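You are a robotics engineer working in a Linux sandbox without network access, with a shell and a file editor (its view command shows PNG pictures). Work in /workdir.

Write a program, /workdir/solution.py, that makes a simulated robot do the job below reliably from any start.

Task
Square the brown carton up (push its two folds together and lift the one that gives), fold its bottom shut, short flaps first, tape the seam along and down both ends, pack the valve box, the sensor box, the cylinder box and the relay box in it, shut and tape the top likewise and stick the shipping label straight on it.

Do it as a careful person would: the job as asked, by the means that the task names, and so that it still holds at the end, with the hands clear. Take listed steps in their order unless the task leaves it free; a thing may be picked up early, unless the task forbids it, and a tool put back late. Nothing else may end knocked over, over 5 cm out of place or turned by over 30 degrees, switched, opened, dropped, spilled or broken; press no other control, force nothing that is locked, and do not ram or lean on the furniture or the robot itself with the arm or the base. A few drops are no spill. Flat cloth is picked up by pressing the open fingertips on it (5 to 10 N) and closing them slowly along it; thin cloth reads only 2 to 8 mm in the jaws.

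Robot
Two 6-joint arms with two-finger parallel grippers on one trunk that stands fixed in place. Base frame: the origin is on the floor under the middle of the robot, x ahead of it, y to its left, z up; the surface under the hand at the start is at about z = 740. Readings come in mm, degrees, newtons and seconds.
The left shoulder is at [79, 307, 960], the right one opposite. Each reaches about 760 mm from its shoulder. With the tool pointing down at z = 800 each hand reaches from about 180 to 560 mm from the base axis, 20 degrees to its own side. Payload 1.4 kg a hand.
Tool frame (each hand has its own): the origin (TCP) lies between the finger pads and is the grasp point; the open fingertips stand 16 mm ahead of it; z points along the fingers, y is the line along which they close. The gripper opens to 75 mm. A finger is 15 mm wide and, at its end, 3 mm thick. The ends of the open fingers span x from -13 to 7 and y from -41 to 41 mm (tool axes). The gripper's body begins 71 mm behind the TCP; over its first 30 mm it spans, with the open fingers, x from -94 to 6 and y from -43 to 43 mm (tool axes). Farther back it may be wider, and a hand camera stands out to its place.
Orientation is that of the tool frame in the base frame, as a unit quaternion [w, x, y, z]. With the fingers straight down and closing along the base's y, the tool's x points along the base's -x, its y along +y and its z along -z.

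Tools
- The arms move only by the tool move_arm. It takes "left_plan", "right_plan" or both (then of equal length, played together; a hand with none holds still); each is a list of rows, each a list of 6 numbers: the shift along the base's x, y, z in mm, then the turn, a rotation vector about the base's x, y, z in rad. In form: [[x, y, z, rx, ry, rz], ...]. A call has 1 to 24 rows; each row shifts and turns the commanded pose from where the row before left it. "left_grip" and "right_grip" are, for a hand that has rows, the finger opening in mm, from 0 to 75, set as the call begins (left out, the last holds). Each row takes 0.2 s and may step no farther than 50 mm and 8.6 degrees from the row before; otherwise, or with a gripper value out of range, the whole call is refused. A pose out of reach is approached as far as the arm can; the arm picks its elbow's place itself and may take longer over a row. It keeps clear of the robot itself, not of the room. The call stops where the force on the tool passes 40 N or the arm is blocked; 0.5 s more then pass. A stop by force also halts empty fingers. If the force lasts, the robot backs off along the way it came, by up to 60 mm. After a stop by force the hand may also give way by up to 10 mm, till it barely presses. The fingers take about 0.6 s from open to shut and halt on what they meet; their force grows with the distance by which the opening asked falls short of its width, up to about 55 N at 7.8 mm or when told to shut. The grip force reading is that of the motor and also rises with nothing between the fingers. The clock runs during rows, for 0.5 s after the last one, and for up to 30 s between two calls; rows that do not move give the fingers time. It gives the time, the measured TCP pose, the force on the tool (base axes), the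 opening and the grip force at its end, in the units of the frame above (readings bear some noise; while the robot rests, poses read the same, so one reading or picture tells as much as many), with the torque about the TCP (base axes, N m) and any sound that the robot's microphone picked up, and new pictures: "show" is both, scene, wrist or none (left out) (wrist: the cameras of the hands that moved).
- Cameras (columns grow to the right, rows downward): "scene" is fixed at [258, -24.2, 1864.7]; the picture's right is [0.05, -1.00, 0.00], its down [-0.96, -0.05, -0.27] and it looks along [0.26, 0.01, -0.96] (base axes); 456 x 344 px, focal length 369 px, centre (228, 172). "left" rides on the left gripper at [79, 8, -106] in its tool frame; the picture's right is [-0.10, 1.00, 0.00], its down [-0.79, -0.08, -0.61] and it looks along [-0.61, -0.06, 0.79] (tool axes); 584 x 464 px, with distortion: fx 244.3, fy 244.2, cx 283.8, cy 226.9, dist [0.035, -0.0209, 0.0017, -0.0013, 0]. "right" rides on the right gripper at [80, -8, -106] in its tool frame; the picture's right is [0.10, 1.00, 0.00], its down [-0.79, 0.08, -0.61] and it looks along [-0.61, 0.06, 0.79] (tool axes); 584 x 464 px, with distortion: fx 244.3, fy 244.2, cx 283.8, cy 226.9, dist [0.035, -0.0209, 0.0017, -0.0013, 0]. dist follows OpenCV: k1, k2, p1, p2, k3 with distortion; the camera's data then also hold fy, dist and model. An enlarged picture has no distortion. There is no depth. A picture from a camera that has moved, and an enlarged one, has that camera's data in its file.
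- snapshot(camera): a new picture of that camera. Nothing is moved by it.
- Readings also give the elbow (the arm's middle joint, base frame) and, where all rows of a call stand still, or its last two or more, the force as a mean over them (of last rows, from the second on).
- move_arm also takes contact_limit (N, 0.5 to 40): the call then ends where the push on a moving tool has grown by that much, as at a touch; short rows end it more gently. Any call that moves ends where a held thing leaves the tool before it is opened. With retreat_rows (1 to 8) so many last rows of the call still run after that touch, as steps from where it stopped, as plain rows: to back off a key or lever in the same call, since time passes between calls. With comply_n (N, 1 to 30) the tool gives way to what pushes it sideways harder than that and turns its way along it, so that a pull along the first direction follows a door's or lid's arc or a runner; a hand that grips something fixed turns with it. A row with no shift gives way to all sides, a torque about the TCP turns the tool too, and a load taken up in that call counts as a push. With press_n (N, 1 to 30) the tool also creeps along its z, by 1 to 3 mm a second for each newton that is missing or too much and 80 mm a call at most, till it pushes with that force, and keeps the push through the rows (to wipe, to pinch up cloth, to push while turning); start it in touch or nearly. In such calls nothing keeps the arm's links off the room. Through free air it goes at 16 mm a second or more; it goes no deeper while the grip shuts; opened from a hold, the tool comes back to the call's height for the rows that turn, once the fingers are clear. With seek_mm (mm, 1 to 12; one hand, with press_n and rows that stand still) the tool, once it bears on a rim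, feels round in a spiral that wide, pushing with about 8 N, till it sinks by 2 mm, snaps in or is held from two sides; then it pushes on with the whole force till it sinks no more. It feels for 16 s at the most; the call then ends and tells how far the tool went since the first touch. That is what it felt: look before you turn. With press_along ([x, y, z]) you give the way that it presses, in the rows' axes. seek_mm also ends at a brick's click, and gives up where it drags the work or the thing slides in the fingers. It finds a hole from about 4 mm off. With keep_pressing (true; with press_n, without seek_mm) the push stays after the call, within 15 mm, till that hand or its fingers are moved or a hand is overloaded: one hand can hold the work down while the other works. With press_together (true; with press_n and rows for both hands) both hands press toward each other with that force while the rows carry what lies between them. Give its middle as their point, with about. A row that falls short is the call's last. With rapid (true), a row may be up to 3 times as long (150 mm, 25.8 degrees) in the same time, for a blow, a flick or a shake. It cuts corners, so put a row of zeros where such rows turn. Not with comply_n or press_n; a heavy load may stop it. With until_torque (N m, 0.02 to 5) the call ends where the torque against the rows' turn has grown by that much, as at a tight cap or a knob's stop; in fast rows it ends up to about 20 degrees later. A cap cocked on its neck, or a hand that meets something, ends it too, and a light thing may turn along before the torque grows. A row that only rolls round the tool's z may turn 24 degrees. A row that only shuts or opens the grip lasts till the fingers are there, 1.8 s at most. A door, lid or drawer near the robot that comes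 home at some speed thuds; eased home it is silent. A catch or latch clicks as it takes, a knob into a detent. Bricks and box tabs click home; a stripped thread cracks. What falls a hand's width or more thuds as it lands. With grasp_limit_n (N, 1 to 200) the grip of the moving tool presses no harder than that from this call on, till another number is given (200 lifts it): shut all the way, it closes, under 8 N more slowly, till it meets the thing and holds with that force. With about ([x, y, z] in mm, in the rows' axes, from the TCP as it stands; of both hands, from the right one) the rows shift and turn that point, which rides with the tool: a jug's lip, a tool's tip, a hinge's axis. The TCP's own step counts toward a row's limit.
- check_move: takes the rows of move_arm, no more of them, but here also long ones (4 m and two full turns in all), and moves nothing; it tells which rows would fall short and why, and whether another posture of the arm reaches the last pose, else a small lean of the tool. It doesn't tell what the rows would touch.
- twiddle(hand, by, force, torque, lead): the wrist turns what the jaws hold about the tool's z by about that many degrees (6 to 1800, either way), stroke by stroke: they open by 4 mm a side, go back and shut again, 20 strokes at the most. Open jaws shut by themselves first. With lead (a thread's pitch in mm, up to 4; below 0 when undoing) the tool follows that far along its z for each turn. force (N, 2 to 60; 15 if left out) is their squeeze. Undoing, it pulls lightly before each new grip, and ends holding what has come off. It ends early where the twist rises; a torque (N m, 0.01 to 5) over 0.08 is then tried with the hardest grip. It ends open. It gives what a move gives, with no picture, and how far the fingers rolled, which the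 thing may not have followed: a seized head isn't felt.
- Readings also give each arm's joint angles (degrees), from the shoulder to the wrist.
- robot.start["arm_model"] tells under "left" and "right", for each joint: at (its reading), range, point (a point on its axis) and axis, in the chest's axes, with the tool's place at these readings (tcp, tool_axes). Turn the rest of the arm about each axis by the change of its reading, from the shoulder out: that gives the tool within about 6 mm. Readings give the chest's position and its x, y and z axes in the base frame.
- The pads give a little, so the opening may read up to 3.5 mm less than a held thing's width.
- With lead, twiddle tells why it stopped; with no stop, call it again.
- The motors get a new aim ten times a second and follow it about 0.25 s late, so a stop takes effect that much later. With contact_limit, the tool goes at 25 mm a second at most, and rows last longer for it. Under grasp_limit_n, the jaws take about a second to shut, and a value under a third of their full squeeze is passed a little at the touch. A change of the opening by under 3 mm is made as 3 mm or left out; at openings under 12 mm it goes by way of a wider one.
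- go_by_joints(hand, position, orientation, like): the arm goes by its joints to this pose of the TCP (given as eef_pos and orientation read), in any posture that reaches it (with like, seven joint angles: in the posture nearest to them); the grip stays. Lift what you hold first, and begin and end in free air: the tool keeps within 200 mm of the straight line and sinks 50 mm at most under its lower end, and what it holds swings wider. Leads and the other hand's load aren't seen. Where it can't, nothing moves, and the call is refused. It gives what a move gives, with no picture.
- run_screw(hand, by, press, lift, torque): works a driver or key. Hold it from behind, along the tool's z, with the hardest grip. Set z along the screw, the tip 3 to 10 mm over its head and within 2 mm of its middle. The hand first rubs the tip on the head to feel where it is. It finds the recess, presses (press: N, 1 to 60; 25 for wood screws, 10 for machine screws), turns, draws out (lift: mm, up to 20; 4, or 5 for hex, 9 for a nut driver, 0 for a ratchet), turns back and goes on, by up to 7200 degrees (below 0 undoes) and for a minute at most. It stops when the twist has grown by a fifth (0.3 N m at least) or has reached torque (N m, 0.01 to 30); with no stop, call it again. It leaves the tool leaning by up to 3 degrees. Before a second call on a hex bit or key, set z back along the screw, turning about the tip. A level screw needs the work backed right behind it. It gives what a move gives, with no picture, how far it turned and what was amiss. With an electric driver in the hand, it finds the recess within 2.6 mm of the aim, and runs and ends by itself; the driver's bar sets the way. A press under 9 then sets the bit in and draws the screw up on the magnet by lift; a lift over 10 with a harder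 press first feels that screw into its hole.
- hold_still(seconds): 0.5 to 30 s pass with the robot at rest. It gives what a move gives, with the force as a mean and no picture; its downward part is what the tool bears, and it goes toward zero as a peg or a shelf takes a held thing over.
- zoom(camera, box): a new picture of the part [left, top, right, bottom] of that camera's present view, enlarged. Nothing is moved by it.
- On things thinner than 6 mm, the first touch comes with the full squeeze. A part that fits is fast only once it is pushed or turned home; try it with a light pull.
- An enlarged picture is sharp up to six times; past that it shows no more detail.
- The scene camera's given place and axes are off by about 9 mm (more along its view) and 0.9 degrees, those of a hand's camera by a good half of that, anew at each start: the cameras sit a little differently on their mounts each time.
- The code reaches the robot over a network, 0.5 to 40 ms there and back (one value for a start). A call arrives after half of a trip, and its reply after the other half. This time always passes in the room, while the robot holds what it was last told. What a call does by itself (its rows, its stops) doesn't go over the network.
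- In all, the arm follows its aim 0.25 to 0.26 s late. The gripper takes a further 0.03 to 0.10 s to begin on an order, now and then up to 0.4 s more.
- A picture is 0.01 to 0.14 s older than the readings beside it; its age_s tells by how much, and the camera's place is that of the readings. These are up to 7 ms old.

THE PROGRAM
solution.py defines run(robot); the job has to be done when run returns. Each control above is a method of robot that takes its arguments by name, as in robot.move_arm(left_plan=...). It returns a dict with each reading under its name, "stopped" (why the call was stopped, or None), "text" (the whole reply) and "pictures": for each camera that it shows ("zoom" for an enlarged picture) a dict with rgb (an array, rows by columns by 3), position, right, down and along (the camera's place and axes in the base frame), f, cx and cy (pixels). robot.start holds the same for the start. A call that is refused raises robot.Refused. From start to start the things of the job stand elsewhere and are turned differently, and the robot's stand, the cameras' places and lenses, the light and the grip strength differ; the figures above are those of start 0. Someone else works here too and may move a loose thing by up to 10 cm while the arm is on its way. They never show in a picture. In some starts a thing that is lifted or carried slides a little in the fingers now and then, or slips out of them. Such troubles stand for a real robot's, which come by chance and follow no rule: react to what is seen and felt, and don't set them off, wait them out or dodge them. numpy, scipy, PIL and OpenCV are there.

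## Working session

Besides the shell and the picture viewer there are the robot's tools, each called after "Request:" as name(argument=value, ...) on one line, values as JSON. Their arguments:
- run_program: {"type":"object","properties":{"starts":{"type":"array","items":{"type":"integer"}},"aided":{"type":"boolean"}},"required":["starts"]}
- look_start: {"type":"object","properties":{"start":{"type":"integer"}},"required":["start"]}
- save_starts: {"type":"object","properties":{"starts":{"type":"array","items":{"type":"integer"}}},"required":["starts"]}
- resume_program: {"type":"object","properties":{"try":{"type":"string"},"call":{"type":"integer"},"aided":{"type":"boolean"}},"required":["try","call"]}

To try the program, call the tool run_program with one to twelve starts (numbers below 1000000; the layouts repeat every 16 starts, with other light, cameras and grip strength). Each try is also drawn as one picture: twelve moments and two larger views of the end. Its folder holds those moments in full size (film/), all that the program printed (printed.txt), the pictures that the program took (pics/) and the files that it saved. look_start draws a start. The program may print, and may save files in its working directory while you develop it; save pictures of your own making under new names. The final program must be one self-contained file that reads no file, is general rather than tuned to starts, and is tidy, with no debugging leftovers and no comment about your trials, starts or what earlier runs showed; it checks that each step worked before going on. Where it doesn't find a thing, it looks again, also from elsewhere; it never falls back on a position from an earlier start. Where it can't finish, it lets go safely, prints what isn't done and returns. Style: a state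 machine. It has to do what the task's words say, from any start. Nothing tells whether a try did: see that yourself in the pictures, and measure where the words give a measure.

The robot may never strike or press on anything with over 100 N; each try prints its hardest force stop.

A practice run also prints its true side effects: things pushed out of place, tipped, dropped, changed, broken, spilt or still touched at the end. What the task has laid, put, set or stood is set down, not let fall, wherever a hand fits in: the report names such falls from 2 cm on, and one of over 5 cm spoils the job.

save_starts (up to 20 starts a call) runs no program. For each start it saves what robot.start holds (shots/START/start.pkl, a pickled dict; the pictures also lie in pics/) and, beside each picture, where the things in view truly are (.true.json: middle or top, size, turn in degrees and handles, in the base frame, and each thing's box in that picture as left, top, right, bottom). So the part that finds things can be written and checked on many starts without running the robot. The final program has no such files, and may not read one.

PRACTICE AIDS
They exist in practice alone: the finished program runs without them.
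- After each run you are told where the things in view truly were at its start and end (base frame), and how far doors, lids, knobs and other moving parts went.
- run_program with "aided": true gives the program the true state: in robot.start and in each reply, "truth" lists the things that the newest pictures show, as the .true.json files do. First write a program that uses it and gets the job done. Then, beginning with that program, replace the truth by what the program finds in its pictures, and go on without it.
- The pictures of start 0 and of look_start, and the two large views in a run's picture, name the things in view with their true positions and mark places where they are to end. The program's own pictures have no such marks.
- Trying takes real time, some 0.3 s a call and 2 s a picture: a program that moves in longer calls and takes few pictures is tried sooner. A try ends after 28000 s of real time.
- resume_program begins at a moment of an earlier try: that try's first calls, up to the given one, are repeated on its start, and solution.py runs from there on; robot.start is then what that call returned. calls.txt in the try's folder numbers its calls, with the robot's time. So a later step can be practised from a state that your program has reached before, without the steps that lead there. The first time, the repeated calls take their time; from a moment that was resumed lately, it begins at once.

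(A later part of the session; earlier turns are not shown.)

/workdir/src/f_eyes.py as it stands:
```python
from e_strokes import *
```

```bash
cd /workdir && cat src/d_room.py src/e_strokes.py
```

```text
from c_things import *
# ---------------------------------------------------------------- keeping clear of things

# The hand as balls (x, y, z, radius) in the tool frame.
FINGER = np.array([[2, 1, 12, 4], [-7, 1, 12, 4], [0, 1, -5, 6], [-20, 1, -5, 6], [-3, 4, -26, 9], [-38, 4, -28, 9]]
                  + [[x, 7, -56, 14] for x in (-8, -45, -80)], float)
PALM = np.array([[x, y, -80, 15] for x in (-8, -44, -80) for y in (-29, 29)]
                + [[-44, 0, -105, 30], [-44, 0, -135, 30], [-44, 0, -166, 33],
                   [12, 0, -124, 8], [32, 0, -124, 8], [54, 0, -124, 8], [86, 0, -121, 19]], float)
SWEEP = vec(450, 450, 400, 250, 180, 120)  # mm that the hand moves per rad of each joint


def arm_balls(hand, q, opening):
    """The arm as balls; those of the fingers come first."""
    elbow, wrist, knuckle, T = chain(hand, q)
    finger = FINGER + vec(0, opening / 2, 0, 0)
    balls = np.vstack([finger, finger * vec(1, -1, 1, 1), PALM])
    balls[:, :3] = apply(T, balls[:, :3])
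    motor = knuckle + 68 * cross(knuckle - wrist, rz(-SIDE[hand] * q[0])[:, 1]) / WRIST
    links = [[*motor, 38], [*wrist, 38], [*elbow, 48]]
    links += [[*(wrist + t * (elbow - wrist)), 32 + 14 * t] for t in (0.2, 0.4, 0.6, 0.8)]
    return np.vstack([balls, links])


def moved_balls(T, balls):
    return np.column_stack([apply(T, balls[:, :3]), balls[:, 3]])


def ball_gap(a, b):
    return (norm(a[:, None, :3] - b[None, :, :3], axis=2) - a[:, None, 3] - b[None, :, 3]).min()


def block_gaps(poses, halves, balls):
    """The distance of each ball (columns) from each block (rows)."""
    d = np.abs((balls[None, :, :3] - poses[:, None, :3, 3]) @ poses[:, :3, :3]) - halves[:, None]
    return norm(np.maximum(d, 0), axis=2) + np.minimum(d.max(2), 0) - balls[:, 3]


class Room:
    """Blocks (name, pose, half sizes) to keep clear of; the fingers may touch those named in touch."""

    def __init__(self, blocks, touch=(), ignore=()):
        self.names, poses, halves = zip(*(b for b in blocks if not b[0].startswith(ignore)))
        self.poses, self.halves = np.array(poses), np.array(halves)
        self.touched = [k for k, name in enumerate(self.names) if name.startswith(touch)]

    def gap(self, balls):
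        gaps = block_gaps(self.poses, self.halves, balls)
        gaps[self.touched, :2 * len(FINGER)] = np.inf
        return gaps.min()


class Stroke(NamedTuple):
    """Something for the hands to do: make turns any of the (cost, ...) options into their ways in the work frame."""
    what: str
    frame: np.ndarray
    options: list
    make: Callable
    grip: dict
    touch: tuple = ()
    ignore: tuple = ()

    def ways(self, option):
        return {hand: placed(self.frame, way) for hand, way in self.make(*option).items()}


class Mover:
    """Chooses and drives paths that are in reach and clear of the room and of the other arm."""

    def __init__(self, arms, world):
        self.arms, self.world = arms, world
        self.shapes = {thing.name: thing.balls() for thing in world.things}
        self.dice = np.random.default_rng(0)

    def balls(self, hand, q=None, opening=None):
        q = self.arms.q(hand) if q is None else q
        balls = arm_balls(hand, q, self.arms.opening(hand) if opening is None else opening)
        load = self.world.held(hand)
        return np.vstack([balls, moved_balls(fk(hand, q) @ load.grasp, self.shapes[load.name])]) if load else balls

    def slack(self, ways, room, grip, rest=(), enough=-np.inf):
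        """The least room (mm) for the arms along these ways; a degree short of a joint's limit counts as 2 mm."""
        least, joints = np.inf, {h: [] for h in ways}
        for hand, way in ways.items():
            for goal in way:
                q, margin = ik(hand, goal.pose)
                joints[hand].append(q)
                least = min(least, 2 * deg(margin) - (30 if margin < 0 else 0))
                if least < enough:
                    return least
        for k in range(max(map(len, ways.values()))):
            both = [arm_balls(h, qs[min(k, len(qs) - 1)], grip.get(h, self.arms.opening(h))) for h, qs in joints.items()]
            least = min(least, *map(room.gap, both))
            if len(both) + len(rest) == 2:
                least = min(least, ball_gap(*both, *rest) - 10)
            if least < enough:
                break
        return least

    def best(self, stroke, need=0.0, plenty=20.0, rest=(), ignore=()):
        """The stroke's option that leaves the most room less its cost; None if none leaves enough."""
        room = Room(self.world.blocks(), stroke.touch, stroke.ignore + ignore)
        top, chosen = -np.inf, None
        for cost, *option in sorted(stroke.options, key=lambda o: o[0]):
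            if plenty - cost <= top:
                break
            slack = self.slack(stroke.ways(option), room, stroke.grip, rest, max(top + cost, need))
            if slack >= need and min(slack, plenty) - cost > top:
                top, chosen = min(slack, plenty) - cost, option
        return chosen

    def can(self, stroke, need=5.0, ignore=()):
        return self.best(stroke, need, need, ignore=ignore) is not None

    def choose(self, stroke, rest=()):
        chosen = self.best(stroke, 5, rest=rest) or self.best(stroke, -4, rest=rest)
        require(chosen is not None, f"no clear way to {stroke.what}")
        return chosen

    def route(self, goals, room, openings):
        """Joint waypoints (hands by joints) that take these hands to their goals together, or None."""
        hands = list(goals)
        rest = [self.balls(h) for h in SIDE if h not in goals]
        first = np.array([ik(h, self.arms.aim(h))[0] for h in hands])
        last = np.array([ik(h, goals[h])[0] for h in hands])

        def room_at(qs):
            both = [self.balls(h, q, openings[h]) for h, q in zip(hands, qs)]
            return np.array([*map(room.gap, both), ball_gap(*both, *rest) - 10]), np.array([b[0, :3] for b in both])

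        ends = [room_at(first), room_at(last)]

        def clear(a, b):
            for t in self.dice.permutation(fractions(np.abs((b - a) * SWEEP).sum(1).max() / 25 + 1)):
                gaps, tips = room_at(a + t * (b - a))
                wanted = 25.0
                for end_gaps, end_tips in ends:
                    away = norm(tips - end_tips, axis=1)
                    wanted = np.minimum(wanted, end_gaps - 3 + 0.15 * np.r_[away, away.min()])
                if (gaps < wanted).any():
                    return False
            return True

        def near(qs, spread):
            found = []
            for hand, q in zip(hands, qs):
                T = fk(hand, q)
                shift = self.dice.normal(0, spread / 2, 3) + self.dice.uniform(0, spread) * UP - self.dice.uniform(0, spread) * T[:3, 2]
                found.append(ik(hand, shifted(T, shift))[0] + self.dice.normal(0, spread / 500, 6) * vec(0, 0, 0, 1, 1, 1))
            return np.clip(found, Q_LOW + vec(0.1, 0.1, 0.5, 0.1, 0.15, 0.1), Q_HIGH - 0.15)

        if clear(first, last):
            return [first, last]
        for spread in (50, 100, 160, 240, 320)[:5 if rest else 2]:
            ways = [[first, near(first + t * (last - first), spread), last] for t in self.dice.uniform(0, 1, 25)]
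            ways += [[first, near(first, spread), near(last, spread), last] for _ in range(45 if rest else 10)]
            for way in sorted(ways, key=lambda w: norm(np.diff(w, axis=0) * SWEEP, axis=2).sum()):
                if all(clear(a, b) for a, b in zip(way, way[1:])):
                    return way
        return None

    def travel(self, goals, grip=None, ignore=()):
        """Takes the hands through free air to their goals: together if that is clear, else in turn."""
        grip = grip or {}
        goals = {h: T for h, T in goals.items() if h in grip or span(T, self.arms.aim(h), 1, 1) > 1}
        if not goals:
            return
        require(all(ik(h, T)[1] > -0.02 for h, T in goals.items()), "a hand's goal is out of reach")
        room = Room(self.world.blocks(), ignore=ignore)
        openings = {h: max(self.arms.opening(h), grip.get(h, 0)) for h in goals}
        for hands in dict.fromkeys([tuple(goals), *((h,) for h in goals)]):
            way = self.route({h: goals[h] for h in hands}, room, openings)
            if way is not None:
                self.drive(hands, way, {h: grip[h] for h in hands if h in grip})
                if len(hands) < len(goals):
                    self.travel({h: T for h, T in goals.items() if h not in hands}, grip, ignore)
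                return
        raise Trouble("no clear route for the arm")

    def drive(self, hands, way, grip):
        loaded = any(map(self.world.held, hands))
        pace = (40, 7.5) if loaded else (60, 15)
        paths = {h: [] for h in hands}
        for a, b in zip(way, way[1:]):
            marks = [[fk(h, q) for h, q in zip(hands, a + t * (b - a))] for t in np.linspace(0, 1, 5)]
            steps = sum(max(span(A, B, *pace) for A, B in zip(u, v)) for u, v in zip(marks, marks[1:]))
            for t in fractions(steps + 0.7):
                for h, q in zip(hands, a + (t - 0.1 * np.sin(2 * np.pi * t)) * (b - a)):
                    paths[h].append(fk(h, q))
        for h in hands:
            self.arms.trim[h] = np.zeros(6)
        self.arms.play(paths, grip, rapid=not loaded)
from d_room import *
# ---------------------------------------------------------------- strokes
# Most are given in a work frame: x along the carton to its left end, y toward the robot, z up.

ALONG, NEAR = AHEAD, LEFTWARD
END = HALF_LENGTH + BOARD
FLOOR = 2.5 * BOARD - 2 * HALF_HEIGHT
SHUT = {"left": 0, "right": 0}


def choices(*axes):
    """Every mix of the axes' values, led by a cost that grows with the place of each value in its axis."""
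    return [(3.0 * sum(k for k, _ in mix), *(value for _, value in mix)) for mix in itertools.product(*map(enumerate, axes))]


def in_step(moments):
    return {hand: [moment[hand] for moment in moments] for hand in moments[0]}


def piece(ways, first, last=None):
    return {hand: way[first:last] for hand, way in ways.items()}


def pointing(lean, azimuth):
    """The direction that leans from straight down toward that azimuth."""
    return toward(-UP, toward(ALONG, NEAR, azimuth), lean)


def touching(p, into, z, x, newtons=0.0):
    """The shut fingertips pressing at p on a face."""
    R = frame(ZERO, z, x)[:3, :3]
    bulge = 8.5 * abs(R[:, 0] @ into) + 3 * abs(R[:, 1] @ into)
    return Push(pose(p - bulge * into, R) @ pose(vec(1.5, 0, 0) - TIP), newtons * into)


# ---- taking, setting down and dragging; a grip is the tool's pose in the thing's frame

def grips(thing):
    leans = choices(thing.holds(), (0, 15, -15, 28, -28, 40, -38, 48))
    return [(cost, frame(hold, toward(-UP, -x, lean), x=x)) for cost, hold, lean in leans for x in (AHEAD, -AHEAD)]


def taking(thing, offers, spare=26.0):
    """Down on a thing with one of the (cost, hand, grip) offered; if the jaws come askew, they turn it as they shut."""
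    def make(hand, grip, skew, cant):
        T = turned(grip, rad(vec(cant, 0, skew)), grip[:3, 3])
        return {hand: [shifted(T, 45 * UP - 20 * T[:3, 2]), shifted(T, 25 * UP), T, shifted(T, 45 * UP)]}
    options = [(cost + 0.5 * abs(skew) + 1.5 * abs(cant), hand, grip, skew, cant)
               for cost, hand, grip in offers for skew in (0, 8, -8, 16, -16, 24, -24) for cant in (0, 12, -12)]
    return Stroke(f"take the {thing.name}", thing.T, options, make, dict.fromkeys(SIDE, min(thing.width + spare, 75)), touch=(thing.name, "table"))


def setting_down(thing, hand, grip, spots):
    def make(spot):
        return {hand: [shifted(spot @ grip, 45 * UP), shifted(spot @ grip, -2 * UP), shifted(spot @ grip, 55 * UP)]}
    return Stroke(f"set the {thing.name} down", pose(), spots, make, {hand: thing.width + 18}, ("table",), (thing.name,))


def dragging(tool, moves, newtons, drag):
    """Fingers that come down, press, and take along through these moves what lies under them."""
    way = [move @ tool for move in moves]
    pulls = [drag * level(b[:3, 3] - a[:3, 3] + 1e-3) for a, b in zip([tool] + way, way)]
    return ([shifted(tool, 35 * UP), tool, Push(tool, -newtons * UP)] + [Push(T, pull - newtons * UP) for T, pull in zip(way, pulls)]
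            + [Push(way[-1], -newtons * UP), way[-1], shifted(way[-1], 45 * UP)])


def sliding(carton, goal):
    def make(hand, offset, lean, azimuth):
        x = toward(AHEAD, LEFTWARD, azimuth)
        tool = touching(apply(carton.T, vec(offset, 6, 0)), -UP, toward(-UP, -x, lean), x).pose
        return {hand: dragging(tool, [blend(carton.T, goal, t) @ inv(carton.T) for t in (0.1, 0.5, 1)], 8, 4)}
    options = [(*o, azimuth) for o in choices(("right", "left"), (0, 40), (0, 15, -15, 28)) for azimuth in range(0, 360, 30)]
    return Stroke("slide the flat carton", pose(), options, make, dict.fromkeys(SIDE, 75), touch=("carton", "table"))


# ---- squaring up, standing and turning the carton

BESIDE = 14.0


def on_fold(hand, p, lean, away, force=ZERO):
    """The foremost corner of the shut fingertips at p, facing the other hand."""
    inward = -SIDE[hand] * ALONG
    corner = vec(7, -3 * SIDE[hand], 16)
    T = frame(p, rx(-rad(away)) @ toward(-UP, inward, lean), x=rx(-rad(away)) @ (NEAR + 0.2 * inward))
    return Push(T @ pose(-corner), force, corner)


def squaring(carton, goal):
    """Down beside the folds, against them and round to square; then along to the goal, on past square and back."""
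    drift = inv(carton.fold()) @ goal

    def make(left_lean, left_away, right_lean, right_away):
        def moment(degrees, newtons, out=0.0, up=0.0):
            lifted = np.interp(degrees, (45, 70), (0, 1))
            radius, proud = np.interp(degrees, (25, 85), (150, 137)), np.interp(degrees, (25, 85), (4, BOARD))
            left = vec(15 * lifted * np.tan(rad(degrees - 90)), 0, BOARD + 15 * lifted)
            right = vec(-2 * HALF_LENGTH, 0, BOARD) + radius * toward(-ALONG, UP, degrees) + proud * toward(-UP, -ALONG, degrees)
            force = newtons * unit(left - right)
            down = 5 * (1 - lifted) if newtons else 0
            leans = np.interp(degrees, (95, 130), (left_lean, 62)), np.interp(degrees, (10, 80, 110), (0, right_lean, 45))
            return {"left": on_fold("left", left + vec(out, 0, up), leans[0], left_away, vec(-force[0], 0, -down)),
                    "right": on_fold("right", right + vec(-out, 0, up), leans[1], right_away, force)}
        first = max(carton.squareness, 2)
        arc = [m for m in ((3, 22), (6, 24), (10, 20), (16, 13), (25, 8), (40, 5), (58, 4), (70, 4)) if m[0] > first]
        here = in_step([moment(*m) for m in ((first, 0, BESIDE, 30), (first, 0, BESIDE), (first, 4), *arc)])
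        there = in_step([moment(*m) for m in ((88, 4), (112, 4), (136, 4), (108, 0), (80, 0), (66, 0, 8), (66, 0, 25, 30))])
        return {h: here[h] + placed(drift, there[h]) for h in SIDE}
    options = choices((38, 28), (12, 26, 38), (42, 28), (8, 22))
    return Stroke("square the carton", carton.fold(), options, make, SHUT, ("table",), ("carton",))


def standing(carton, spot):
    """The left hand pinches the uppermost bottom flap and stands the carton on its top flaps."""
    def make(dip, skew, along):
        a = carton.angles[0]
        edge = HALF_WIDTH * vec(-np.cos(a), np.sin(a), 0) + vec(along, BOARD + 1, 18 - HINGE["back"] - FLAP)
        pinch = frame(edge, toward(UP, -AHEAD, skew), x=AHEAD + UP)
        dipped = turned(pinch, rad(dip) * AHEAD, edge)
        flight = carton.flight(spot)[1:]
        return {"left": [carton.T @ shifted(dipped, -50 * rx(rad(dip)) @ UP), carton.T @ dipped,
                         *(T @ pinch for T in flight), flight[-1] @ shifted(pinch, -30 * UP - 35 * pinch[:3, 2])]}
    options = choices((5, 0, 10, 15), (45, 55, 35, 62), (15, 35))
    return Stroke("stand the carton up", pose(), options, make, {"left": 44}, ignore=("carton",))


def turning(carton, spot):
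    """Both hands press on the end walls and carry the carton to the spot, rolling it on by a quarter."""
    middle = pose(carton.p, rz(carton.yaw))
    moves = [T @ inv(carton.T) @ middle for T in carton.flight(spot)]

    def way(hand, lean, slope):
        inward = -SIDE[hand] * ALONG
        corner = vec(-11 if hand == "left" else 7, 0, 16)
        T = frame(-END * inward, toward(inward, toward(-NEAR, -UP, slope), lean), x=-SIDE[hand] * inward) @ pose(-corner)
        off, press = shifted(T, -24 * inward), Push(T, 7 * inward, corner)
        spin = np.linspace(0, rad(36) * (hand == "right"), len(moves))
        frames = [move @ pose(R=rx(-angle)) for move, angle in zip(moves, spin)]
        return placed(middle, [off, T, press]) + [placed(W, [press])[0] for W in frames] + placed(frames[-1], [T, off])

    def make(*aims):
        return {"left": way("left", *aims[:2]), "right": way("right", *aims[2:])}
    options = choices((28, 35, 39), (45, 60, 30), (52, 60), (30, 15, 45))
    return Stroke("turn the carton", pose(), options, make, {"left": 50, "right": 0}, ignore=("carton",))


# ---- flaps

def on_flap(out, half, hinge, degrees, radius, newtons, z, x):
    """The shut fingertips on the outside of a flap that is folded in so far."""
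    face = toward(out, UP, degrees)
    p = (half + BOARD / 2) * out + (hinge - HALF_HEIGHT) * UP + radius * toward(UP, -out, degrees) + BOARD / 2 * face
    return touching(p, -face, z, x, newtons)


def folding_short_flaps(carton):
    """A first push toward the carton's sharp corners squares it, so that the flaps pass between the long ones."""
    def make(left_lean, azimuth, right_lean, away):
        def moment(degrees, newtons, aside=0.0, skew=0.0):
            steeper = 0.14 * max(degrees, 0)
            aims = {"left": (pointing(left_lean - steeper, azimuth), -toward(ALONG, NEAR, azimuth)),
                    "right": (pointing(right_lean - steeper, 0) - away * NEAR, NEAR)}
            along_wall = aside * toward(NEAR, ALONG, skew)
            shifts = {"left": 46 * along_wall, "right": -28 * along_wall}
            return {h: placed(pose(shifts[h]), [on_flap(SIDE[h] * ALONG, HALF_LENGTH, HINGE[h], degrees, 50, newtons, *aims[h])])[0] for h in SIDE}
        skew = 90 - carton.squareness
        squaring_up = [(-32, 0, 1, skew), (0, 0, 1, skew), (12, 3, 1), (40, 5, 1), (5, 0, 1)] if skew > 12 else [(-32, 0)]
        return in_step([moment(*m) for m in (*squaring_up, (0, 0), (20, 3), (45, 4), (70, 4), (90, 4), (115, 4.5), (90, 0), (55, 0), (20, 0))])
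    options = choices((55, 62, 48), (180, 190, 170), (45, 37), (0.5, 0.35, 0.7))
    return Stroke("fold the short flaps", carton.lid(), options, make, SHUT, ("carton",), ("carton left", "carton right"))


def creasing(carton, wall):
    """Down over a folded short flap and its wall with open jaws, then out to the wall."""
    def make(lean, across):
        steps = ((100, 48), (100, 0), (103, -42), (109, -42))
        return {"right": [fingertips(vec(s * SIDE[wall], across, z), pointing(lean, -90), x=NEAR) for s, z in steps]}
    return Stroke("crease a short flap", carton.lid(), choices((0, 8, 16), (32, 24)), make, {"right": 66}, ignore=(f"carton {wall}",))


def folding_long_flaps(carton):
    def make(lean, azimuth, roll):
        def moment(degrees, newtons):
            aims = {"left": (pointing(52, azimuth), ALONG), "right": (pointing(lean, -70), toward(ALONG, NEAR, roll))}
            return {h: on_flap(-SIDE[h] * NEAR, HALF_WIDTH, HINGE["front"], degrees, 62, newtons, *aims[h]) for h in SIDE}
        return in_step([moment(*m) for m in ((-26, 0), (0, 0), (15, 7), (30, 8), (50, 8), (70, 8), (90, 8), (60, 0), (20, 0))])
    options = choices((40, 48, 32), (171, 155, 178), (110, 130, 90))
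    return Stroke("fold the long flaps", carton.lid(), options, make, SHUT, ignore=("carton",))


def holding_shut(carton):
    """The left hand's open fingers shut both long flaps and hold them."""
    def make(lean):
        return {"left": [touching(vec(62, 0, z), -UP, pointing(lean, 180), ALONG, newtons) for z, newtons in ((72, 0), (32, 6), (0, 16))]}
    return Stroke("hold the flaps shut", carton.lid(), choices((45, 53, 37)), make, {"left": 60}, ignore=("carton",))


def steadying(carton):
    """The left hand bears on the far flap, beside the gun."""
    def make(along, lean, azimuth):
        steps = ((30, 0), (0, 0), (0, 18))
        return {"left": [touching(vec(along, -56, z), -UP, pointing(lean, azimuth), UP, newtons) for z, newtons in steps]}
    options = choices((70, 45), (55, 62), (130, 145))
    return Stroke("steady the carton", carton.lid(), options, make, {"left": 30}, ignore=("carton",))


# ---- tape: moments are (along, height, the handle's slope, push along, push up) of the roller's axis

BY_WALL = END + ROLLER_RADIUS
UP_AND_OVER = [(-BY_WALL - 25, -58, 95), (-BY_WALL, -58, 95, 5, 0), (-BY_WALL, -14, 95, 5, 0), (-BY_WALL, 0, 93, 2.5, 1),
               (-END - 6, 16, 90), (-END + 6, ROLLER_RADIUS + 2, 90), (-END + 8, ROLLER_RADIUS, 90, 0, -7), (-14, ROLLER_RADIUS, 85, 0, -7)]
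LEAN_FORWARD = [(0, ROLLER_RADIUS, 36, 0, -7)]
ON_TO_THE_END = [(92, ROLLER_RADIUS, 36, 0, -7)]
DOWN_THE_END = [(END, 11, 36, 0, -5), (BY_WALL - 1, 2, 36, 0, -2), (BY_WALL, -12, 36, -3, -1), (BY_WALL, -30, 36, -4.5, -1), (BY_WALL, -66, 36, -4.5, 0)]
CUT = [(BY_WALL + 4, -64, 36), (BY_WALL + 4, -82, 48), (BY_WALL + 3, -82, 60, -3, 0)]
AWAY = [(BY_WALL + 10, -80, 60), (BY_WALL + 50, -55, 55)]


def taping_grips(gun):
    return [(cost, "right", frame(gun.holds()[0], toward(-UP, AHEAD, lean), x=AHEAD)) for cost, lean in choices((15, 25))]


def taping(carton, grasp, moments):
    """The roller along the seam; grasp is the gun in the tool frame."""
    def gun_at(s, z, slope, along=0.0, up=0.0):
        gun = frame(vec(s, 0, z), NEAR, x=-toward(ALONG, UP, slope)) @ pose(-ROLLER)
        return Push(gun @ inv(grasp), vec(along, 0, up), apply(grasp, ROLLER))

    def make(_):
        return {"right": [gun_at(*moment) for moment in moments]}
    return Stroke("tape the seam", carton.lid(), choices((0,)), make, {}, ignore=("carton", "tape gun"))


# ---- packing

class Berth(NamedTuple):
    """Where a box goes in the lid's frame: it comes down at one place across and is slid to another, canted to clear a wall."""
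    along: float
    down_at: float
    slid_to: float
    cant: float = 0.0
    floor: float = FLOOR


BERTHS = {"valve box": Berth(0, -12, -22), "cylinder box": Berth(-15, 26, -6),
          "sensor box": Berth(0, 42, 42, 15), "relay box": Berth(0, -44, -46, -16, FLOOR + BOXES["valve box"][3])}
HAND_FITS = -6.0  # where the TCP lies along the carton when the hand and its camera are midway between the short flaps


def packing_grips(box):
    grip = frame(box.hold(HAND_FITS - BERTHS[box.name].along), -UP, x=AHEAD)
    return [(0, "right", pose(R=rz(turn)) @ grip) for turn in (0, np.pi)]


def packing(carton, box):
    berth = BERTHS[box.name]
    R = rx(rad(berth.cant))
    low = berth.floor + box.half[2] + box.half[1] * abs(R[2, 1]) + 1
    middle = box.grasp[:3, 3]
    along = np.clip(berth.along - middle[0], HAND_FITS - 4, HAND_FITS + 4)

    def make(lean):
        down, slid = (frame(vec(along, across, low), -R[:, 2], x=ALONG) @ pose(-middle[2] * UP) for across in (berth.down_at, berth.slid_to))
        palm = apply(down, -85 * UP)[1]
        over, inside = (frame(vec(along, palm / k, z), pointing(lean / 3 * k, -90), x=ALONG) for k, z in ((3, FLAP + 45), (1, 10)))
        return {"right": [over, inside, shifted(down, 22 * UP), shifted(down, 7 * UP), shifted(slid, 5 * UP), slid, slid @ pose(-35 * UP), over]}
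    return Stroke(f"pack the {box.name}", carton.lid(), choices((0, 8, 16)), make, {}, ignore=("carton", "table", *BOXES))


def in_the_sweep(box, wall):
    """How far a packed box reaches into the way that this wall's short flap takes when it is creased."""
    T = box.stowed
    depth = HINGE[wall] - HALF_HEIGHT - T[2, 3] - box.half[2]
    free = HALF_LENGTH - np.sqrt(max(FLAP ** 2 - depth ** 2, 0))
    return SIDE[wall] * T[0, 3] + np.abs(T[0, :3]) @ box.half - free


def nudging(carton, box, distance):
    """Shut fingers reach in between the short flaps and drag a packed box along."""
    T = box.stowed

    def make(_):
        cant = np.clip(T[1, 3] / 2.5, -20, 20)
        tool = fingertips(vec(4 - distance / 2, T[1, 3], T[2, 3] + box.half[2]), -rx(rad(cant)) @ UP, x=ALONG)
        way = dragging(tool, [pose(t * distance * ALONG) for t in (0.2, 1)], 6, 2)
        clear = pose((tool[2, 3] - FLAP) * UP)
        return {"right": [way[0] @ clear, *way, way[-1] @ clear]}
    return Stroke(f"shift the {box.name}", carton.lid(), choices((0,)), make, {"right": 0}, ignore=("carton",))


# ---- label

LABEL_PLACE = pose(vec(0, 41, 0), rz(np.pi))
LABEL_PINCH = vec(15 - LABEL[0], 0, 0)


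def label_grip(dip, skew, roll):
    return frame(LABEL_PINCH, toward(toward(AHEAD, LEFTWARD, skew), -UP, dip), y=roll * UP) @ pose(vec(3, 0, 0) - TIP)


def peeling(label, carton):
    """Jaws over and under the label's free end, then up and away; the last pose only shows that it can be laid."""
    def make(dip, skew, roll):
        T = label_grip(dip, skew, roll)
        back = -level(T[:3, 2])
        laid = inv(label.T) @ carton.lid() @ LABEL_PLACE @ shifted(T, 30 * UP)
        return {"left": [shifted(T, 42 * back), T, shifted(T, 5 * back + 15 * UP), shifted(T, 25 * back + 70 * UP), laid]}
    options = choices((15, 20, 10, 25), (0, -15, -30, 15, -45, 30, -55), (1, -1))
    return Stroke("peel the label", label.T, options, make, {"left": 30}, touch=("label", "feeder"))


def labelling(carton, label):
    """The left hand lays the label, the right one presses its far end, the left slides out and the right dabs the rest down."""
    lid, tool = carton.lid(), label.T @ inv(label.grasp)
    flat = pose(apply(label.T, LABEL_PINCH), rz(label.yaw)) @ pose(-LABEL_PINCH)
    laid = LABEL_PLACE @ inv(flat) @ tool

    def make(lean, azimuth, roll):
        def dab(s, z, newtons=0):
            return touching(vec(s, LABEL_PLACE[1, 3], z), -UP, pointing(lean, azimuth), toward(ALONG, NEAR, roll), newtons)
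        left = [shifted(laid, vec(s, 0, z)) for s, z in ((-3, 55), (-3, 30), (0, 7), (0, 7), (0, 7), (30, 9), (110, 50))]
        right = [dab(-115, 45), dab(-100, 40), dab(-32, 25), dab(-32, 0), dab(-32, 0, 7), dab(-32, 0, 7), dab(-32, 0, 7), dab(-32, 15)]
        right += [goal for s in (-5, 20, 42) for goal in (dab(s, 15), dab(s, 0), dab(s, 0, 7), dab(s, 15))]
        return {"left": left, "right": right + [dab(30, 50)]}
    options = choices((25, 35, 15), (-60, -30, -90), (135, 90, 180))
    return Stroke("lay the label", lid, options, make, {"right": 0}, ignore=("carton",))
```

```bash
cd /workdir && sed -n 1,290p src/g_job.py
```

```text
from f_eyes import *
# ---------------------------------------------------------------- the job

PARKED = {"left": frame(vec(270, 400, 975), -UP, x=vec(-0.6, 0.8, 0)), "right": frame(vec(130, -600, 975), -UP, x=-AHEAD)}
LOOSE = ("carton", *BOXES)
STEPS = ["carton squared", "bottom shut", "bottom taped", "boxes packed", "top shut", "top taped", "tape gun put back", "label stuck on"]


def spots_around(x, y, yaw, xs, ys, yaws, height=0.0, per_degree=2.0):
    """Poses on a grid over the table, each led by its cost, the nearest to the one wished for first."""
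    grid = sorted((np.hypot(a - x, b - y) + per_degree * abs(wrap(c - yaw, 360)), a, b, c) for a in xs for b in ys for c in yaws)
    return ((cost / 10, pose(vec(a, b, TABLE + height), rz(rad(c)))) for cost, a, b, c in grid)


def spots_near(T):
    """Poses that still count as that place, each led by its cost."""
    return [(abs(turn) / 2 + norm(shift) / 3, shifted(turned(T, rad(turn) * UP, T[:3, 3]), shift))
            for turn in (0, 7, -7, 14, -14, 19) for shift in (ZERO, vec(-14, 10, 0), vec(-24, 16, 0))]


def first_spot(spots, good, purpose):
    spot = next((T for _, T in spots if good(T)), None)
    require(spot is not None, f"no room to {purpose}")
    return spot


class Skills:
    """What the states of the job share: getting to things, looking at them, taking them and setting them down."""

    def __init__(self, arms, world, eyes):
        self.arms, self.world, self.eyes = arms, world, eyes
        self.mover = Mover(arms, world)
        self.carton, self.gun, self.label = world.carton, world.gun, world.label
        self.taken_from = {}

    def go(self, goals, grip=None):
        """Takes these hands to their goals, and an idle one out of the way."""
        idle = {h: T for h, T in PARKED.items() if not self.world.held(h) and not self.arms.goal[h].force.any()}
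        self.mover.travel({**idle, **goals}, grip)

    def park(self):
        self.go({})

    def find(self, *things):
        """Looks for the things with the hands out of the way, then from elsewhere."""
        self.park()
        missing = self.eyes.look(things, reach=np.inf)
        require(not missing, "cannot find the " + " and the ".join(thing.name for thing in missing))

    def approach(self, build, thing, *more, also=(), rest=()):
        """Brings the hands to the start of a stroke on a thing, looks at it from there and gives the stroke's ways."""
        for _ in range(3):
            stroke = build(thing, *more)
            option = self.mover.choose(stroke, rest)
            starts = {h: way[0].pose for h, way in stroke.ways(option).items()}
            self.go(starts, {h: stroke.grip[h] for h in starts if h in stroke.grip})
            require(not self.eyes.look([thing, *also], starts), f"the {thing.name} is not where it was")
            stroke = build(thing, *more)
            ways = stroke.ways(option)
            room = Room(self.world.blocks(), stroke.touch, stroke.ignore)
            if all(span(starts[h], ways[h][0].pose, 25, 12) < 1 for h in ways) and self.mover.slack(ways, room, stroke.grip, rest) > -6:
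                self.arms.settle(piece(ways, 0, 1))
                self.chosen = option
                return ways
        raise Trouble(f"cannot get ready to {stroke.what}")

    def best_taking(self, thing, offers, need=5.0):
        """The widest spare opening with which the thing can be taken; None if it cannot."""
        return next((spare for spare in (32, 22, 14) if self.mover.can(taking(thing, offers, spare), need)), None)

    def handy(self, thing, offers):
        """Whether the thing can be taken there easily, with the jaws square to it."""
        return self.mover.can(taking(thing, offers)._replace(options=[(*offer, 0, 0) for offer in offers]), 16)

    def take(self, thing, offers):
        ways = self.approach(taking, thing, offers, self.best_taking(thing, offers) or 14)
        hand, grip = self.chosen[:2]
        self.arms.move(piece(ways, 1, 3), mm=18)
        width = self.arms.grip(hand, 0, thing.squeeze)
        require(abs(width + 1.5 - thing.width) < 6, f"the grip missed the {thing.name}")
        self.hold(hand, thing, inv(grip))
        self.taken_from[hand] = self.arms.aim(hand)
        self.arms.move(piece(ways, 3), mm=18)

    def hold(self, hand, thing, grasp):
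        thing.hand, thing.grasp = hand, grasp
        self.arms.weight[hand] = (thing.weight, apply(grasp, thing.balance))

    def let_go(self, thing, spare):
        hand, thing.hand = thing.hand, None
        thing.T = self.arms.now(hand) @ thing.grasp
        self.arms.weight[hand] = (0.0, ZERO)
        self.arms.play({hand: [self.arms.aim(hand)] * 2}, {hand: min(self.arms.opening(hand) + spare, 75)})

    def set_down(self, thing, spots):
        hand = thing.hand
        stroke = setting_down(thing, hand, inv(thing.grasp), spots)
        spot, = self.mover.choose(stroke)
        above, down, off = stroke.ways([spot])[hand]
        self.go({hand: above.pose})
        self.arms.move({hand: [down, Push(down.pose, -(thing.weight + 1) * UP, self.arms.weight[hand][1])]}, mm=14)
        self.let_go(thing, 20)
        thing.T = spot
        self.arms.move({hand: off}, mm=22)

    def free_spots(self, thing, spots, zone=(), margin=18.0):
        """Those of the spots that lie on the table, clear of the other things and of the zone."""
        room, shape = Room(self.world.blocks() + list(zone), ignore=(thing.name, "table")), thing.balls()
        for cost, T in spots:
            balls = moved_balls(T, shape)
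            if T[0, 3] > self.world.near + 45 and T[1, 3] < self.world.left - 45 and room.gap(balls) > margin:
                yield cost, T

    def round_trips(self, thing, offers, spots):
        """Those of the (cost, hand, grip) that can both take the thing and set it down at one of the spots."""
        return [(cost, hand, grip) for cost, hand, grip in offers if self.mover.can(taking(thing, [(0, hand, grip)], 14), -4)
                and self.mover.can(setting_down(thing, hand, grip, spots), 8)]

    def relocate(self, thing, spots, hands=tuple(SIDE)):
        spots = list(itertools.islice(spots, 70))
        self.take(thing, self.round_trips(thing, [(cost, hand, grip) for hand in hands for cost, grip in grips(thing)], spots))
        self.set_down(thing, spots)

    def back_off(self):
        """After a mishap: frees the hands, setting down what they hold where it came from."""
        for hand in SIDE:
            thing = self.world.held(hand)
            if thing and self.arms.opening(hand) < thing.width / 2:
                self.let_go(thing, 30)
                thing = None
            self.arms.ease(hand)
            here = self.arms.aim(hand)
            if not thing and 1 < self.arms.opening(hand) < 30:
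                self.arms.grip(hand, 45)
            for rise, back in ((60, 30), (30, 30), (30, 0), (0, 30)):
                T = shifted(here, rise * UP - back * here[:3, 2])
                if ik(hand, T)[1] > 0 and span(here, PARKED[hand], 60, 30) > 1:
                    self.arms.move({hand: T}, mm=20)
                    break
        for hand in SIDE:
            thing = self.world.held(hand)
            if thing and thing is not self.label:
                self.set_down(thing, [(0, self.taken_from[hand] @ thing.grasp)])


class Job(Skills):
    """The state machine: each state is a method that does one step, checks it and returns the next state."""

    def __init__(self, arms, world, eyes):
        super().__init__(arms, world, eyes)
        self.state, self.end = self.survey, BOTTOM
        self.visits, self.mishaps = Counter(), Counter()
        self.done, self.packed, self.creased = set(), [], set()
        self.gun_home = self.spot = self.flat_spot = None

    def run(self):
        shaken = False
        while self.state:
            step = (self.state.__name__, self.end, len(self.packed))
            self.visits[step] += 1
            try:
                if shaken:
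                    self.recover()
                    shaken = False
                if self.visits[step] > 10 or self.mishaps[step] > 4:
                    break
                self.state = self.state()
            except (Trouble, self.arms.robot.Refused) as trouble:
                print(f"{step[0]}: {trouble}")
                self.mishaps[step] += 1
                shaken = True
                if self.mishaps[step] > 6:
                    break
        missing = [step for step in STEPS if step not in self.done]
        print("not done: " + ", ".join(missing) if missing else "all done")

    def recover(self):
        self.back_off()
        self.park()
        for hand in SIDE:
            self.arms.start_afresh(hand)
        self.eyes.look([t for t in (self.carton, self.gun, *self.world.boxes) if t not in self.packed], reach=np.inf)

    # ---- getting ready

    def survey(self):
        self.find(*self.world.things)
        self.eyes.find_table()
        self.gun_home = self.gun.T
        spots = spots_around(435, -130, 120, range(400, 500, 15), range(-250, -60, 20), (110, 115, 120, 125))
        self.spot = first_spot(spots, self.good_for_work, "work on the carton")
        spots = spots_around(440, -240, 112, range(400, 500, 15), range(-270, -100, 20), (96, 104, 112, 120))
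        self.packing_spot = first_spot(spots, self.good_for_packing, "pack the carton")
        folds = range(330, 540, 15), range(-270, 40, 20), range(76, 125, 8)
        self.open_spot = first_spot(spots_around(450, -70, 92, *folds), self.good_for_standing, "stand the carton up")
        self.flat_spot = first_spot(spots_around(*self.open_spot[:2, 3], 92, *folds), self.good_for_squaring, "square the carton")
        return self.make_room

    def on_spot(self, spot, quarters):
        carton = self.carton.opened(90)
        return carton.at(carton.resting(spot[:3, 3], heading(spot[:3, 0]), quarters))

    def clear_of_fixtures(self, carton, margin):
        return Room(self.world.blocks(), ignore=("table", *LOOSE)).gap(moved_balls(carton.T, carton.balls())) > margin

    def good_for_work(self, spot):
        if spot[0, 3] < self.world.near + 80 or not self.clear_of_fixtures(self.on_spot(spot, 2), 18):
            return False
        grasp = inv(taping_grips(self.gun)[0][2])
        cartons = [self.on_spot(spot, quarters) for quarters in (0, 2)]
        strokes = [stroke for c in cartons for stroke in (taping(c, grasp, UP_AND_OVER + DOWN_THE_END + CUT), folding_long_flaps(c))]
        return all(self.mover.can(stroke, 8, LOOSE) for stroke in strokes)

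    def good_for_packing(self, spot):
        carton = self.on_spot(spot, 0)
        strokes = [turning(self.on_spot(self.spot, 3), spot), folding_short_flaps(carton), *(creasing(carton, wall) for wall in SIDE)]
        return spot[0, 3] > self.world.near + 80 and self.clear_of_fixtures(carton, 18) and all(self.mover.can(s, 10, LOOSE) for s in strokes)

    def flat_at(self, fold):
        return self.carton.at(fold @ inv(self.carton.fold()) @ self.carton.T)

    def lies_on_table(self, carton):
        return min(apply(carton.T, vec(s, 0, 0))[0] for s in (-200, 200)) > self.world.near + 25

    def good_for_standing(self, fold):
        flat = self.flat_at(fold)
        stroke = squaring(flat, fold)
        return (self.lies_on_table(flat) and self.clear_of_fixtures(flat.opened(130), 6)
                and self.mover.can(stroke._replace(make=lambda *option: piece(stroke.make(*option), -7)), 10, LOOSE)
                and self.mover.can(standing(flat.opened(70), self.spot), 2, LOOSE))

    def good_for_squaring(self, fold):
        flat = self.flat_at(fold)
        on_the_way = [self.carton.at(blend(self.carton.T, flat.T, t)) for t in (0.35, 0.7, 1)]
        return (self.lies_on_table(flat) and all(self.clear_of_fixtures(c, -4) for c in on_the_way)
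                and self.mover.can(squaring(flat, self.open_spot), 10, LOOSE))

    def zone(self):
        """The blocks over the table that the carton and the hands beside it still need."""
        blocks = [("work", self.spot @ pose(vec(30, 15, 0)), vec(170, 110, 100))]
        if "carton squared" not in self.done:
            blocks += [("hand", fold @ pose(vec(45, -25, 0)), vec(55, 70, 100)) for fold in (self.flat_spot, self.open_spot)]
            folds = [blend(self.carton.fold(), self.flat_spot, t) for t in (0.3, 0.65, 1)] + [self.open_spot]
            blocks += [block for fold in folds for block in self.flat_at(fold).blocks()]
        return blocks

    def box_spots(self, box, zone=()):
        spots = spots_around(370, 20, 0, range(250, 640, 30), range(-100, 340, 30), range(0, 360, 30), box.half[2], 0)
        return self.free_spots(box, spots, zone)

    def make_room(self):
        zone = Room(self.zone())
        in_the_way = [box for box in self.world.boxes if zone.gap(moved_balls(box.T, box.balls())) < 3]
        if not in_the_way:
            return self.slide
        box = in_the_way[sum(self.mishaps.values()) % len(in_the_way)]
        self.relocate(box, self.box_spots(box, self.zone()))
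        return self.make_room

    def slide(self):
        if span(self.carton.fold(), self.flat_spot, 25, 8) < 1 and self.mover.can(squaring(self.carton, self.open_spot)):
            return self.square
        goal = self.flat_at(self.flat_spot).T
        ways = self.approach(sliding, self.carton, goal)
        self.arms.move(piece(ways, 1), mm=14, degrees=3)
        self.carton.T = goal
        self.find(self.carton)
        return self.slide

    # ---- squaring up

    def square(self):
        arms, carton = self.arms, self.carton
        if carton.squareness > 55:
            self.done.add("carton squared")
            return self.stand
        ways = self.feel_for_folds(self.approach(squaring, carton, self.open_spot))
        arms.move(piece(ways, 2, -7), mm=10, degrees=4)
        apart = norm(arms.tip("left") - arms.tip("right"))
        if apart > 355:
            arms.move({h: [way[2], way[1], way[0]] for h, way in ways.items()}, mm=15)
            raise Trouble("the carton did not give")
        arms.move(piece(ways, -7), mm=14, degrees=5)
        opened = self.flat_at(self.open_spot).opened(70)
        carton.T, carton.angles = opened.T, opened.angles
        self.find(carton)
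        return self.square

    def feel_for_folds(self, ways):
        """Sets both hands on the table and pushes the carton against the left one; gives the ways, set right by what was felt."""
```

```bash
cd /workdir && sed -n 291,520p src/g_job.py
```

```text
        arms, along = self.arms, self.carton.T[:3, 0]
        flat = self.carton.squareness < 4
        down = {"left": ways["left"][1], "right": placed(pose(-4 * flat * UP), ways["right"])[1]}
        arms.move({h: [goal, goal._replace(force=-4 * UP * (flat or h == "left"))] for h, goal in down.items()}, mm=10)
        shift = {"left": BESIDE * along - arms.lag("left")}
        shift["right"] = (shift["left"] @ along) * along + flat * (2 - arms.lag("right")[2]) * UP
        ways = {h: placed(pose(shift[h]), way[:-7]) + placed(pose(shift[h] * UP), way[-7:]) for h, way in ways.items()}
        arms.move({"right": placed(pose(-BESIDE * along), ways["right"])[1]})
        arms.move(piece(ways, 2, 3), mm=7)
        require(not flat or 360 < (arms.tip("left") - arms.tip("right")) @ along < 398, "the fingers missed the folds")
        return ways

    def stand(self):
        carton = self.carton
        if carton.quarters == 2:
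            return self.fold_short_flaps
        require(carton.quarters == 1, "the carton has fallen over")
        ways = self.approach(standing, carton, self.spot)
        self.arms.move(piece(ways, 1, 2), mm=16)
        require(1.5 < self.arms.grip("left", 0) < 6, "the pinch missed the flap")
        self.arms.move(piece(ways, 2, -1), mm=20, degrees=5)
        self.arms.grip("left", 34)
        self.arms.move(piece(ways, -1), mm=18)
        carton.T = carton.resting(self.spot[:3, 3], heading(self.spot[:3, 0]), 2)
        self.find(carton)
        return self.stand

    # ---- shutting an end

    def fold_short_flaps(self):
        ways = self.approach(folding_short_flaps, self.carton)
        self.arms.move(piece(ways, 1, -3), mm=9)
        short = max(abs(self.arms.lag(h)[2]) for h in SIDE)
        self.arms.move(piece(ways, -3), mm=16)
        require(short < 25, "the short flaps did not fold")
        self.carton.angles[0] = rad(88)
        self.carton.set_flaps(SIDE, self.end, 68)
        self.creased = set()
        return self.crease

    def crease(self):
        """A short flap springs back too far for the long ones to pass, unless it is once pinched flat against its wall."""
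        arms, carton = self.arms, self.carton
        walls = [wall for wall in SIDE if wall not in self.creased]
        if not walls:
            return self.fold_long_flaps
        wall = walls[0]
        for box in self.packed:
            if in_the_sweep(box, wall) > -3:
                self.nudge(box, -SIDE[wall] * min(in_the_sweep(box, wall) + 10, 32))
                return self.crease
        ways = self.approach(creasing, carton, wall)
        arms.move(piece(ways, 1), mm=12)
        pinched = arms.grip("right", 0)
        if pinched < 12 and len(walls) == 1:
            goal = self.on_spot(self.spot, carton.quarters).T
            ways = {"right": placed(goal @ inv(carton.T), ways["right"])}
            arms.move(piece(ways, -1), mm=10, degrees=3)
            carton.T = goal
        arms.grip("right", 60)
        arms.move({"right": ways["right"][2::-1]}, mm=22)
        require(4.5 < pinched < 12, f"the {wall} flap was not pinched flat")
        carton.set_flaps([wall], self.end, 92)
        self.creased.add(wall)
        return self.crease

    def nudge(self, box, distance):
        ways = self.approach(nudging, self.carton, box, distance)
        self.arms.move(piece(ways, 1, 4), mm=20)
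        before = self.arms.tip("right")
        self.arms.move(piece(ways, 4, 7), mm=8)
        box.stowed = shifted(box.stowed, ((self.arms.tip("right") - before) @ self.carton.T[:3, 0]) * ALONG)
        self.arms.move(piece(ways, 7), mm=25)

    def fold_long_flaps(self):
        ways = self.approach(folding_long_flaps, self.carton)
        self.arms.move(piece(ways, 1, -2), mm=8)
        short = max(abs(self.arms.lag(h)[2]) for h in SIDE)
        self.arms.move(piece(ways, -2), mm=14)
        if short > 18:
            self.creased, self.state = set(), self.crease
            raise Trouble("the long flaps did not fold")
        self.carton.set_flaps(("front", "back"), self.end, 50)
        self.done.add("top shut" if self.end == TOP else "bottom shut")
        return self.fetch_gun

    # ---- taping

    def fetch_gun(self):
        gun = self.gun
        self.gun_spots = spots_near(self.gun_home if self.gun_is_home() else gun.T)
        offers = self.round_trips(gun, taping_grips(gun), self.gun_spots)
        if self.best_taking(gun, offers):
            self.take(gun, offers)
            return self.tape
        spots = spots_around(450, -560, 30, range(390, 570, 20), range(int(self.gun_home[1, 3]), -440, 20), (10, 20, 30, 40), gun.p[2] - TABLE)
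        free = self.free_spots(gun, spots, self.zone(), 45)
        self.relocate(gun, (spot for spot in free if self.handy(gun.at(spot[1]), taping_grips(gun))), ["right"])
        return self.fetch_gun

    def gun_is_home(self):
        return span(self.gun.T, self.gun_home, 40, 25) < 1

    def roll(self, moments, mm=12):
        self.arms.move(taping(self.carton, self.gun.grasp, moments).ways([0]), mm=mm, degrees=4)
        return self.arms.heard

    def tape(self):
        arms, carton, gun = self.arms, self.carton, self.gun
        if not gun.hand:
            return self.fetch_gun
        hold = self.approach(holding_shut, carton)["left"]
        arms.move({"left": hold[1]}, mm=12)
        arms.move({"left": hold[2]}, mm=10, grip={"left": 30})
        require(abs(arms.lag("left")[2]) < 14, "the flaps do not shut")
        carton.set_flaps(("front", "back"), self.end, 90)
        self.mover.travel({"right": taping(carton, gun.grasp, UP_AND_OVER).ways([0])["right"][0].pose})
        require(not self.eyes.look([carton, gun], SIDE), "lost sight of the tape gun or the carton")
        arms.settle(taping(carton, gun.grasp, UP_AND_OVER[:1]).ways([0]))
        require("rip" in self.roll(UP_AND_OVER[1:], 9), "no tape came off the roll")
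        arms.move({"left": [hold[2].pose, shifted(hold[0].pose, 60 * carton.T[:3, 0])]}, mm=25)
        self.mover.travel({"left": PARKED["left"]})
        self.roll(LEAN_FORWARD)
        self.eyes.look([carton, gun], ["right"])
        self.roll(LEAN_FORWARD + ON_TO_THE_END)
        ahead = taping(carton, gun.grasp, ON_TO_THE_END + DOWN_THE_END[-1:] + CUT[-1:]).ways([0])["right"]
        steady = self.approach(steadying, carton, also=[gun], rest=[np.vstack([self.mover.balls("right", ik("right", g.pose)[0]) for g in ahead])])
        arms.move(piece(steady, 1), mm=15)
        self.roll(DOWN_THE_END, 7)
        self.roll(CUT, 8)
        self.roll(AWAY, 20)
        arms.move({"left": steady["left"][1::-1]}, mm=20)
        return self.put_gun_down

    def put_gun_down(self):
        if self.gun.hand:
            self.set_down(self.gun, self.gun_spots)
        return self.check_tape

    def check_tape(self):
        self.find(self.carton)
        if not self.eyes.taped():
            self.state = self.fetch_gun
            raise Trouble("the seam is not taped")
        self.done.add("top taped" if self.end == TOP else "bottom taped")
        return self.return_gun if self.end == TOP else self.turn_over

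    def return_gun(self):
        self.find(self.gun)
        if not self.gun_is_home():
            self.relocate(self.gun, spots_near(self.gun_home), ["right"])
            return self.return_gun
        self.done.add("tape gun put back")
        return self.peel_label

    # ---- packing

    def turn_over(self):
        carton = self.carton
        if carton.quarters == 0:
            self.end = TOP
            return self.pack
        spot = self.packing_spot if carton.quarters == 3 else self.spot
        ways = self.approach(turning, carton, spot)
        self.arms.move(piece(ways, 1, 3), mm=12)
        apart = (self.arms.tip("left") - self.arms.tip("right")) @ carton.T[:3, 0]
        require(abs(apart - 2 * END) < 22, "the hands missed the carton's ends")
        self.arms.move(piece(ways, 3), mm=16, degrees=7.6)
        carton.T = self.on_spot(spot, carton.quarters + 1).T
        require(not self.eyes.look([carton], SIDE), "the carton did not turn")
        return self.turn_over

    def pack(self):
        box = next((box for box in self.world.boxes if box not in self.packed), None)
        if not box:
            self.done.add("boxes packed")
            return self.fold_short_flaps
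        offers = packing_grips(box)
        if not self.best_taking(box, offers):
            self.relocate(box, (spot for spot in self.box_spots(box) if self.handy(box.at(spot[1]), offers)))
            return self.pack
        self.take(box, offers)
        ways = self.approach(packing, self.carton, box, also=[box])
        self.arms.move(piece(ways, 1, 3), mm=22)
        self.arms.move(piece(ways, 3, -2), mm=10)
        require(abs(self.arms.lag("right")[2]) < 14, f"the {box.name} does not go down")
        self.let_go(box, 11)
        box.T, box.stowed = None, inv(self.carton.lid()) @ box.T
        self.packed.append(box)
        self.arms.move(piece(ways, -2), mm=22)
        return self.pack

    # ---- labelling

    def peel_label(self):
        label = self.label
        if label.hand:
            return self.stick_label
        ways = self.approach(peeling, label, self.carton, also=[self.world.feeder])
        self.arms.move(piece(ways, 1, 2), mm=10)
        self.arms.grip("left", 0)
        self.hold("left", label, inv(self.arms.now("left")) @ label.T @ turned(pose(), rad(self.chosen[0] + 10) * LEFTWARD, LABEL_PINCH))
        self.arms.move(piece(ways, 2, 4), mm=8)
        return self.stick_label

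    def stick_label(self):
        label, arms = self.label, self.arms
        label.T = arms.now("left") @ label.grasp
        ways = self.approach(labelling, self.carton, label, also=[label])
        arms.move(piece(ways, 1, 5), mm=10)
        self.let_go(label, 12)
        arms.move(piece(ways, 5, 7), mm=10)
        arms.move({"right": ways["right"][7:]}, mm=16)
        label.T = self.carton.lid() @ LABEL_PLACE
        self.find(self.carton, label)
        self.done.add("label stuck on")
        return None


def run(robot):
    arms, world = Arms(robot), World()
    Job(arms, world, Eyes(robot, arms, world)).run()
```

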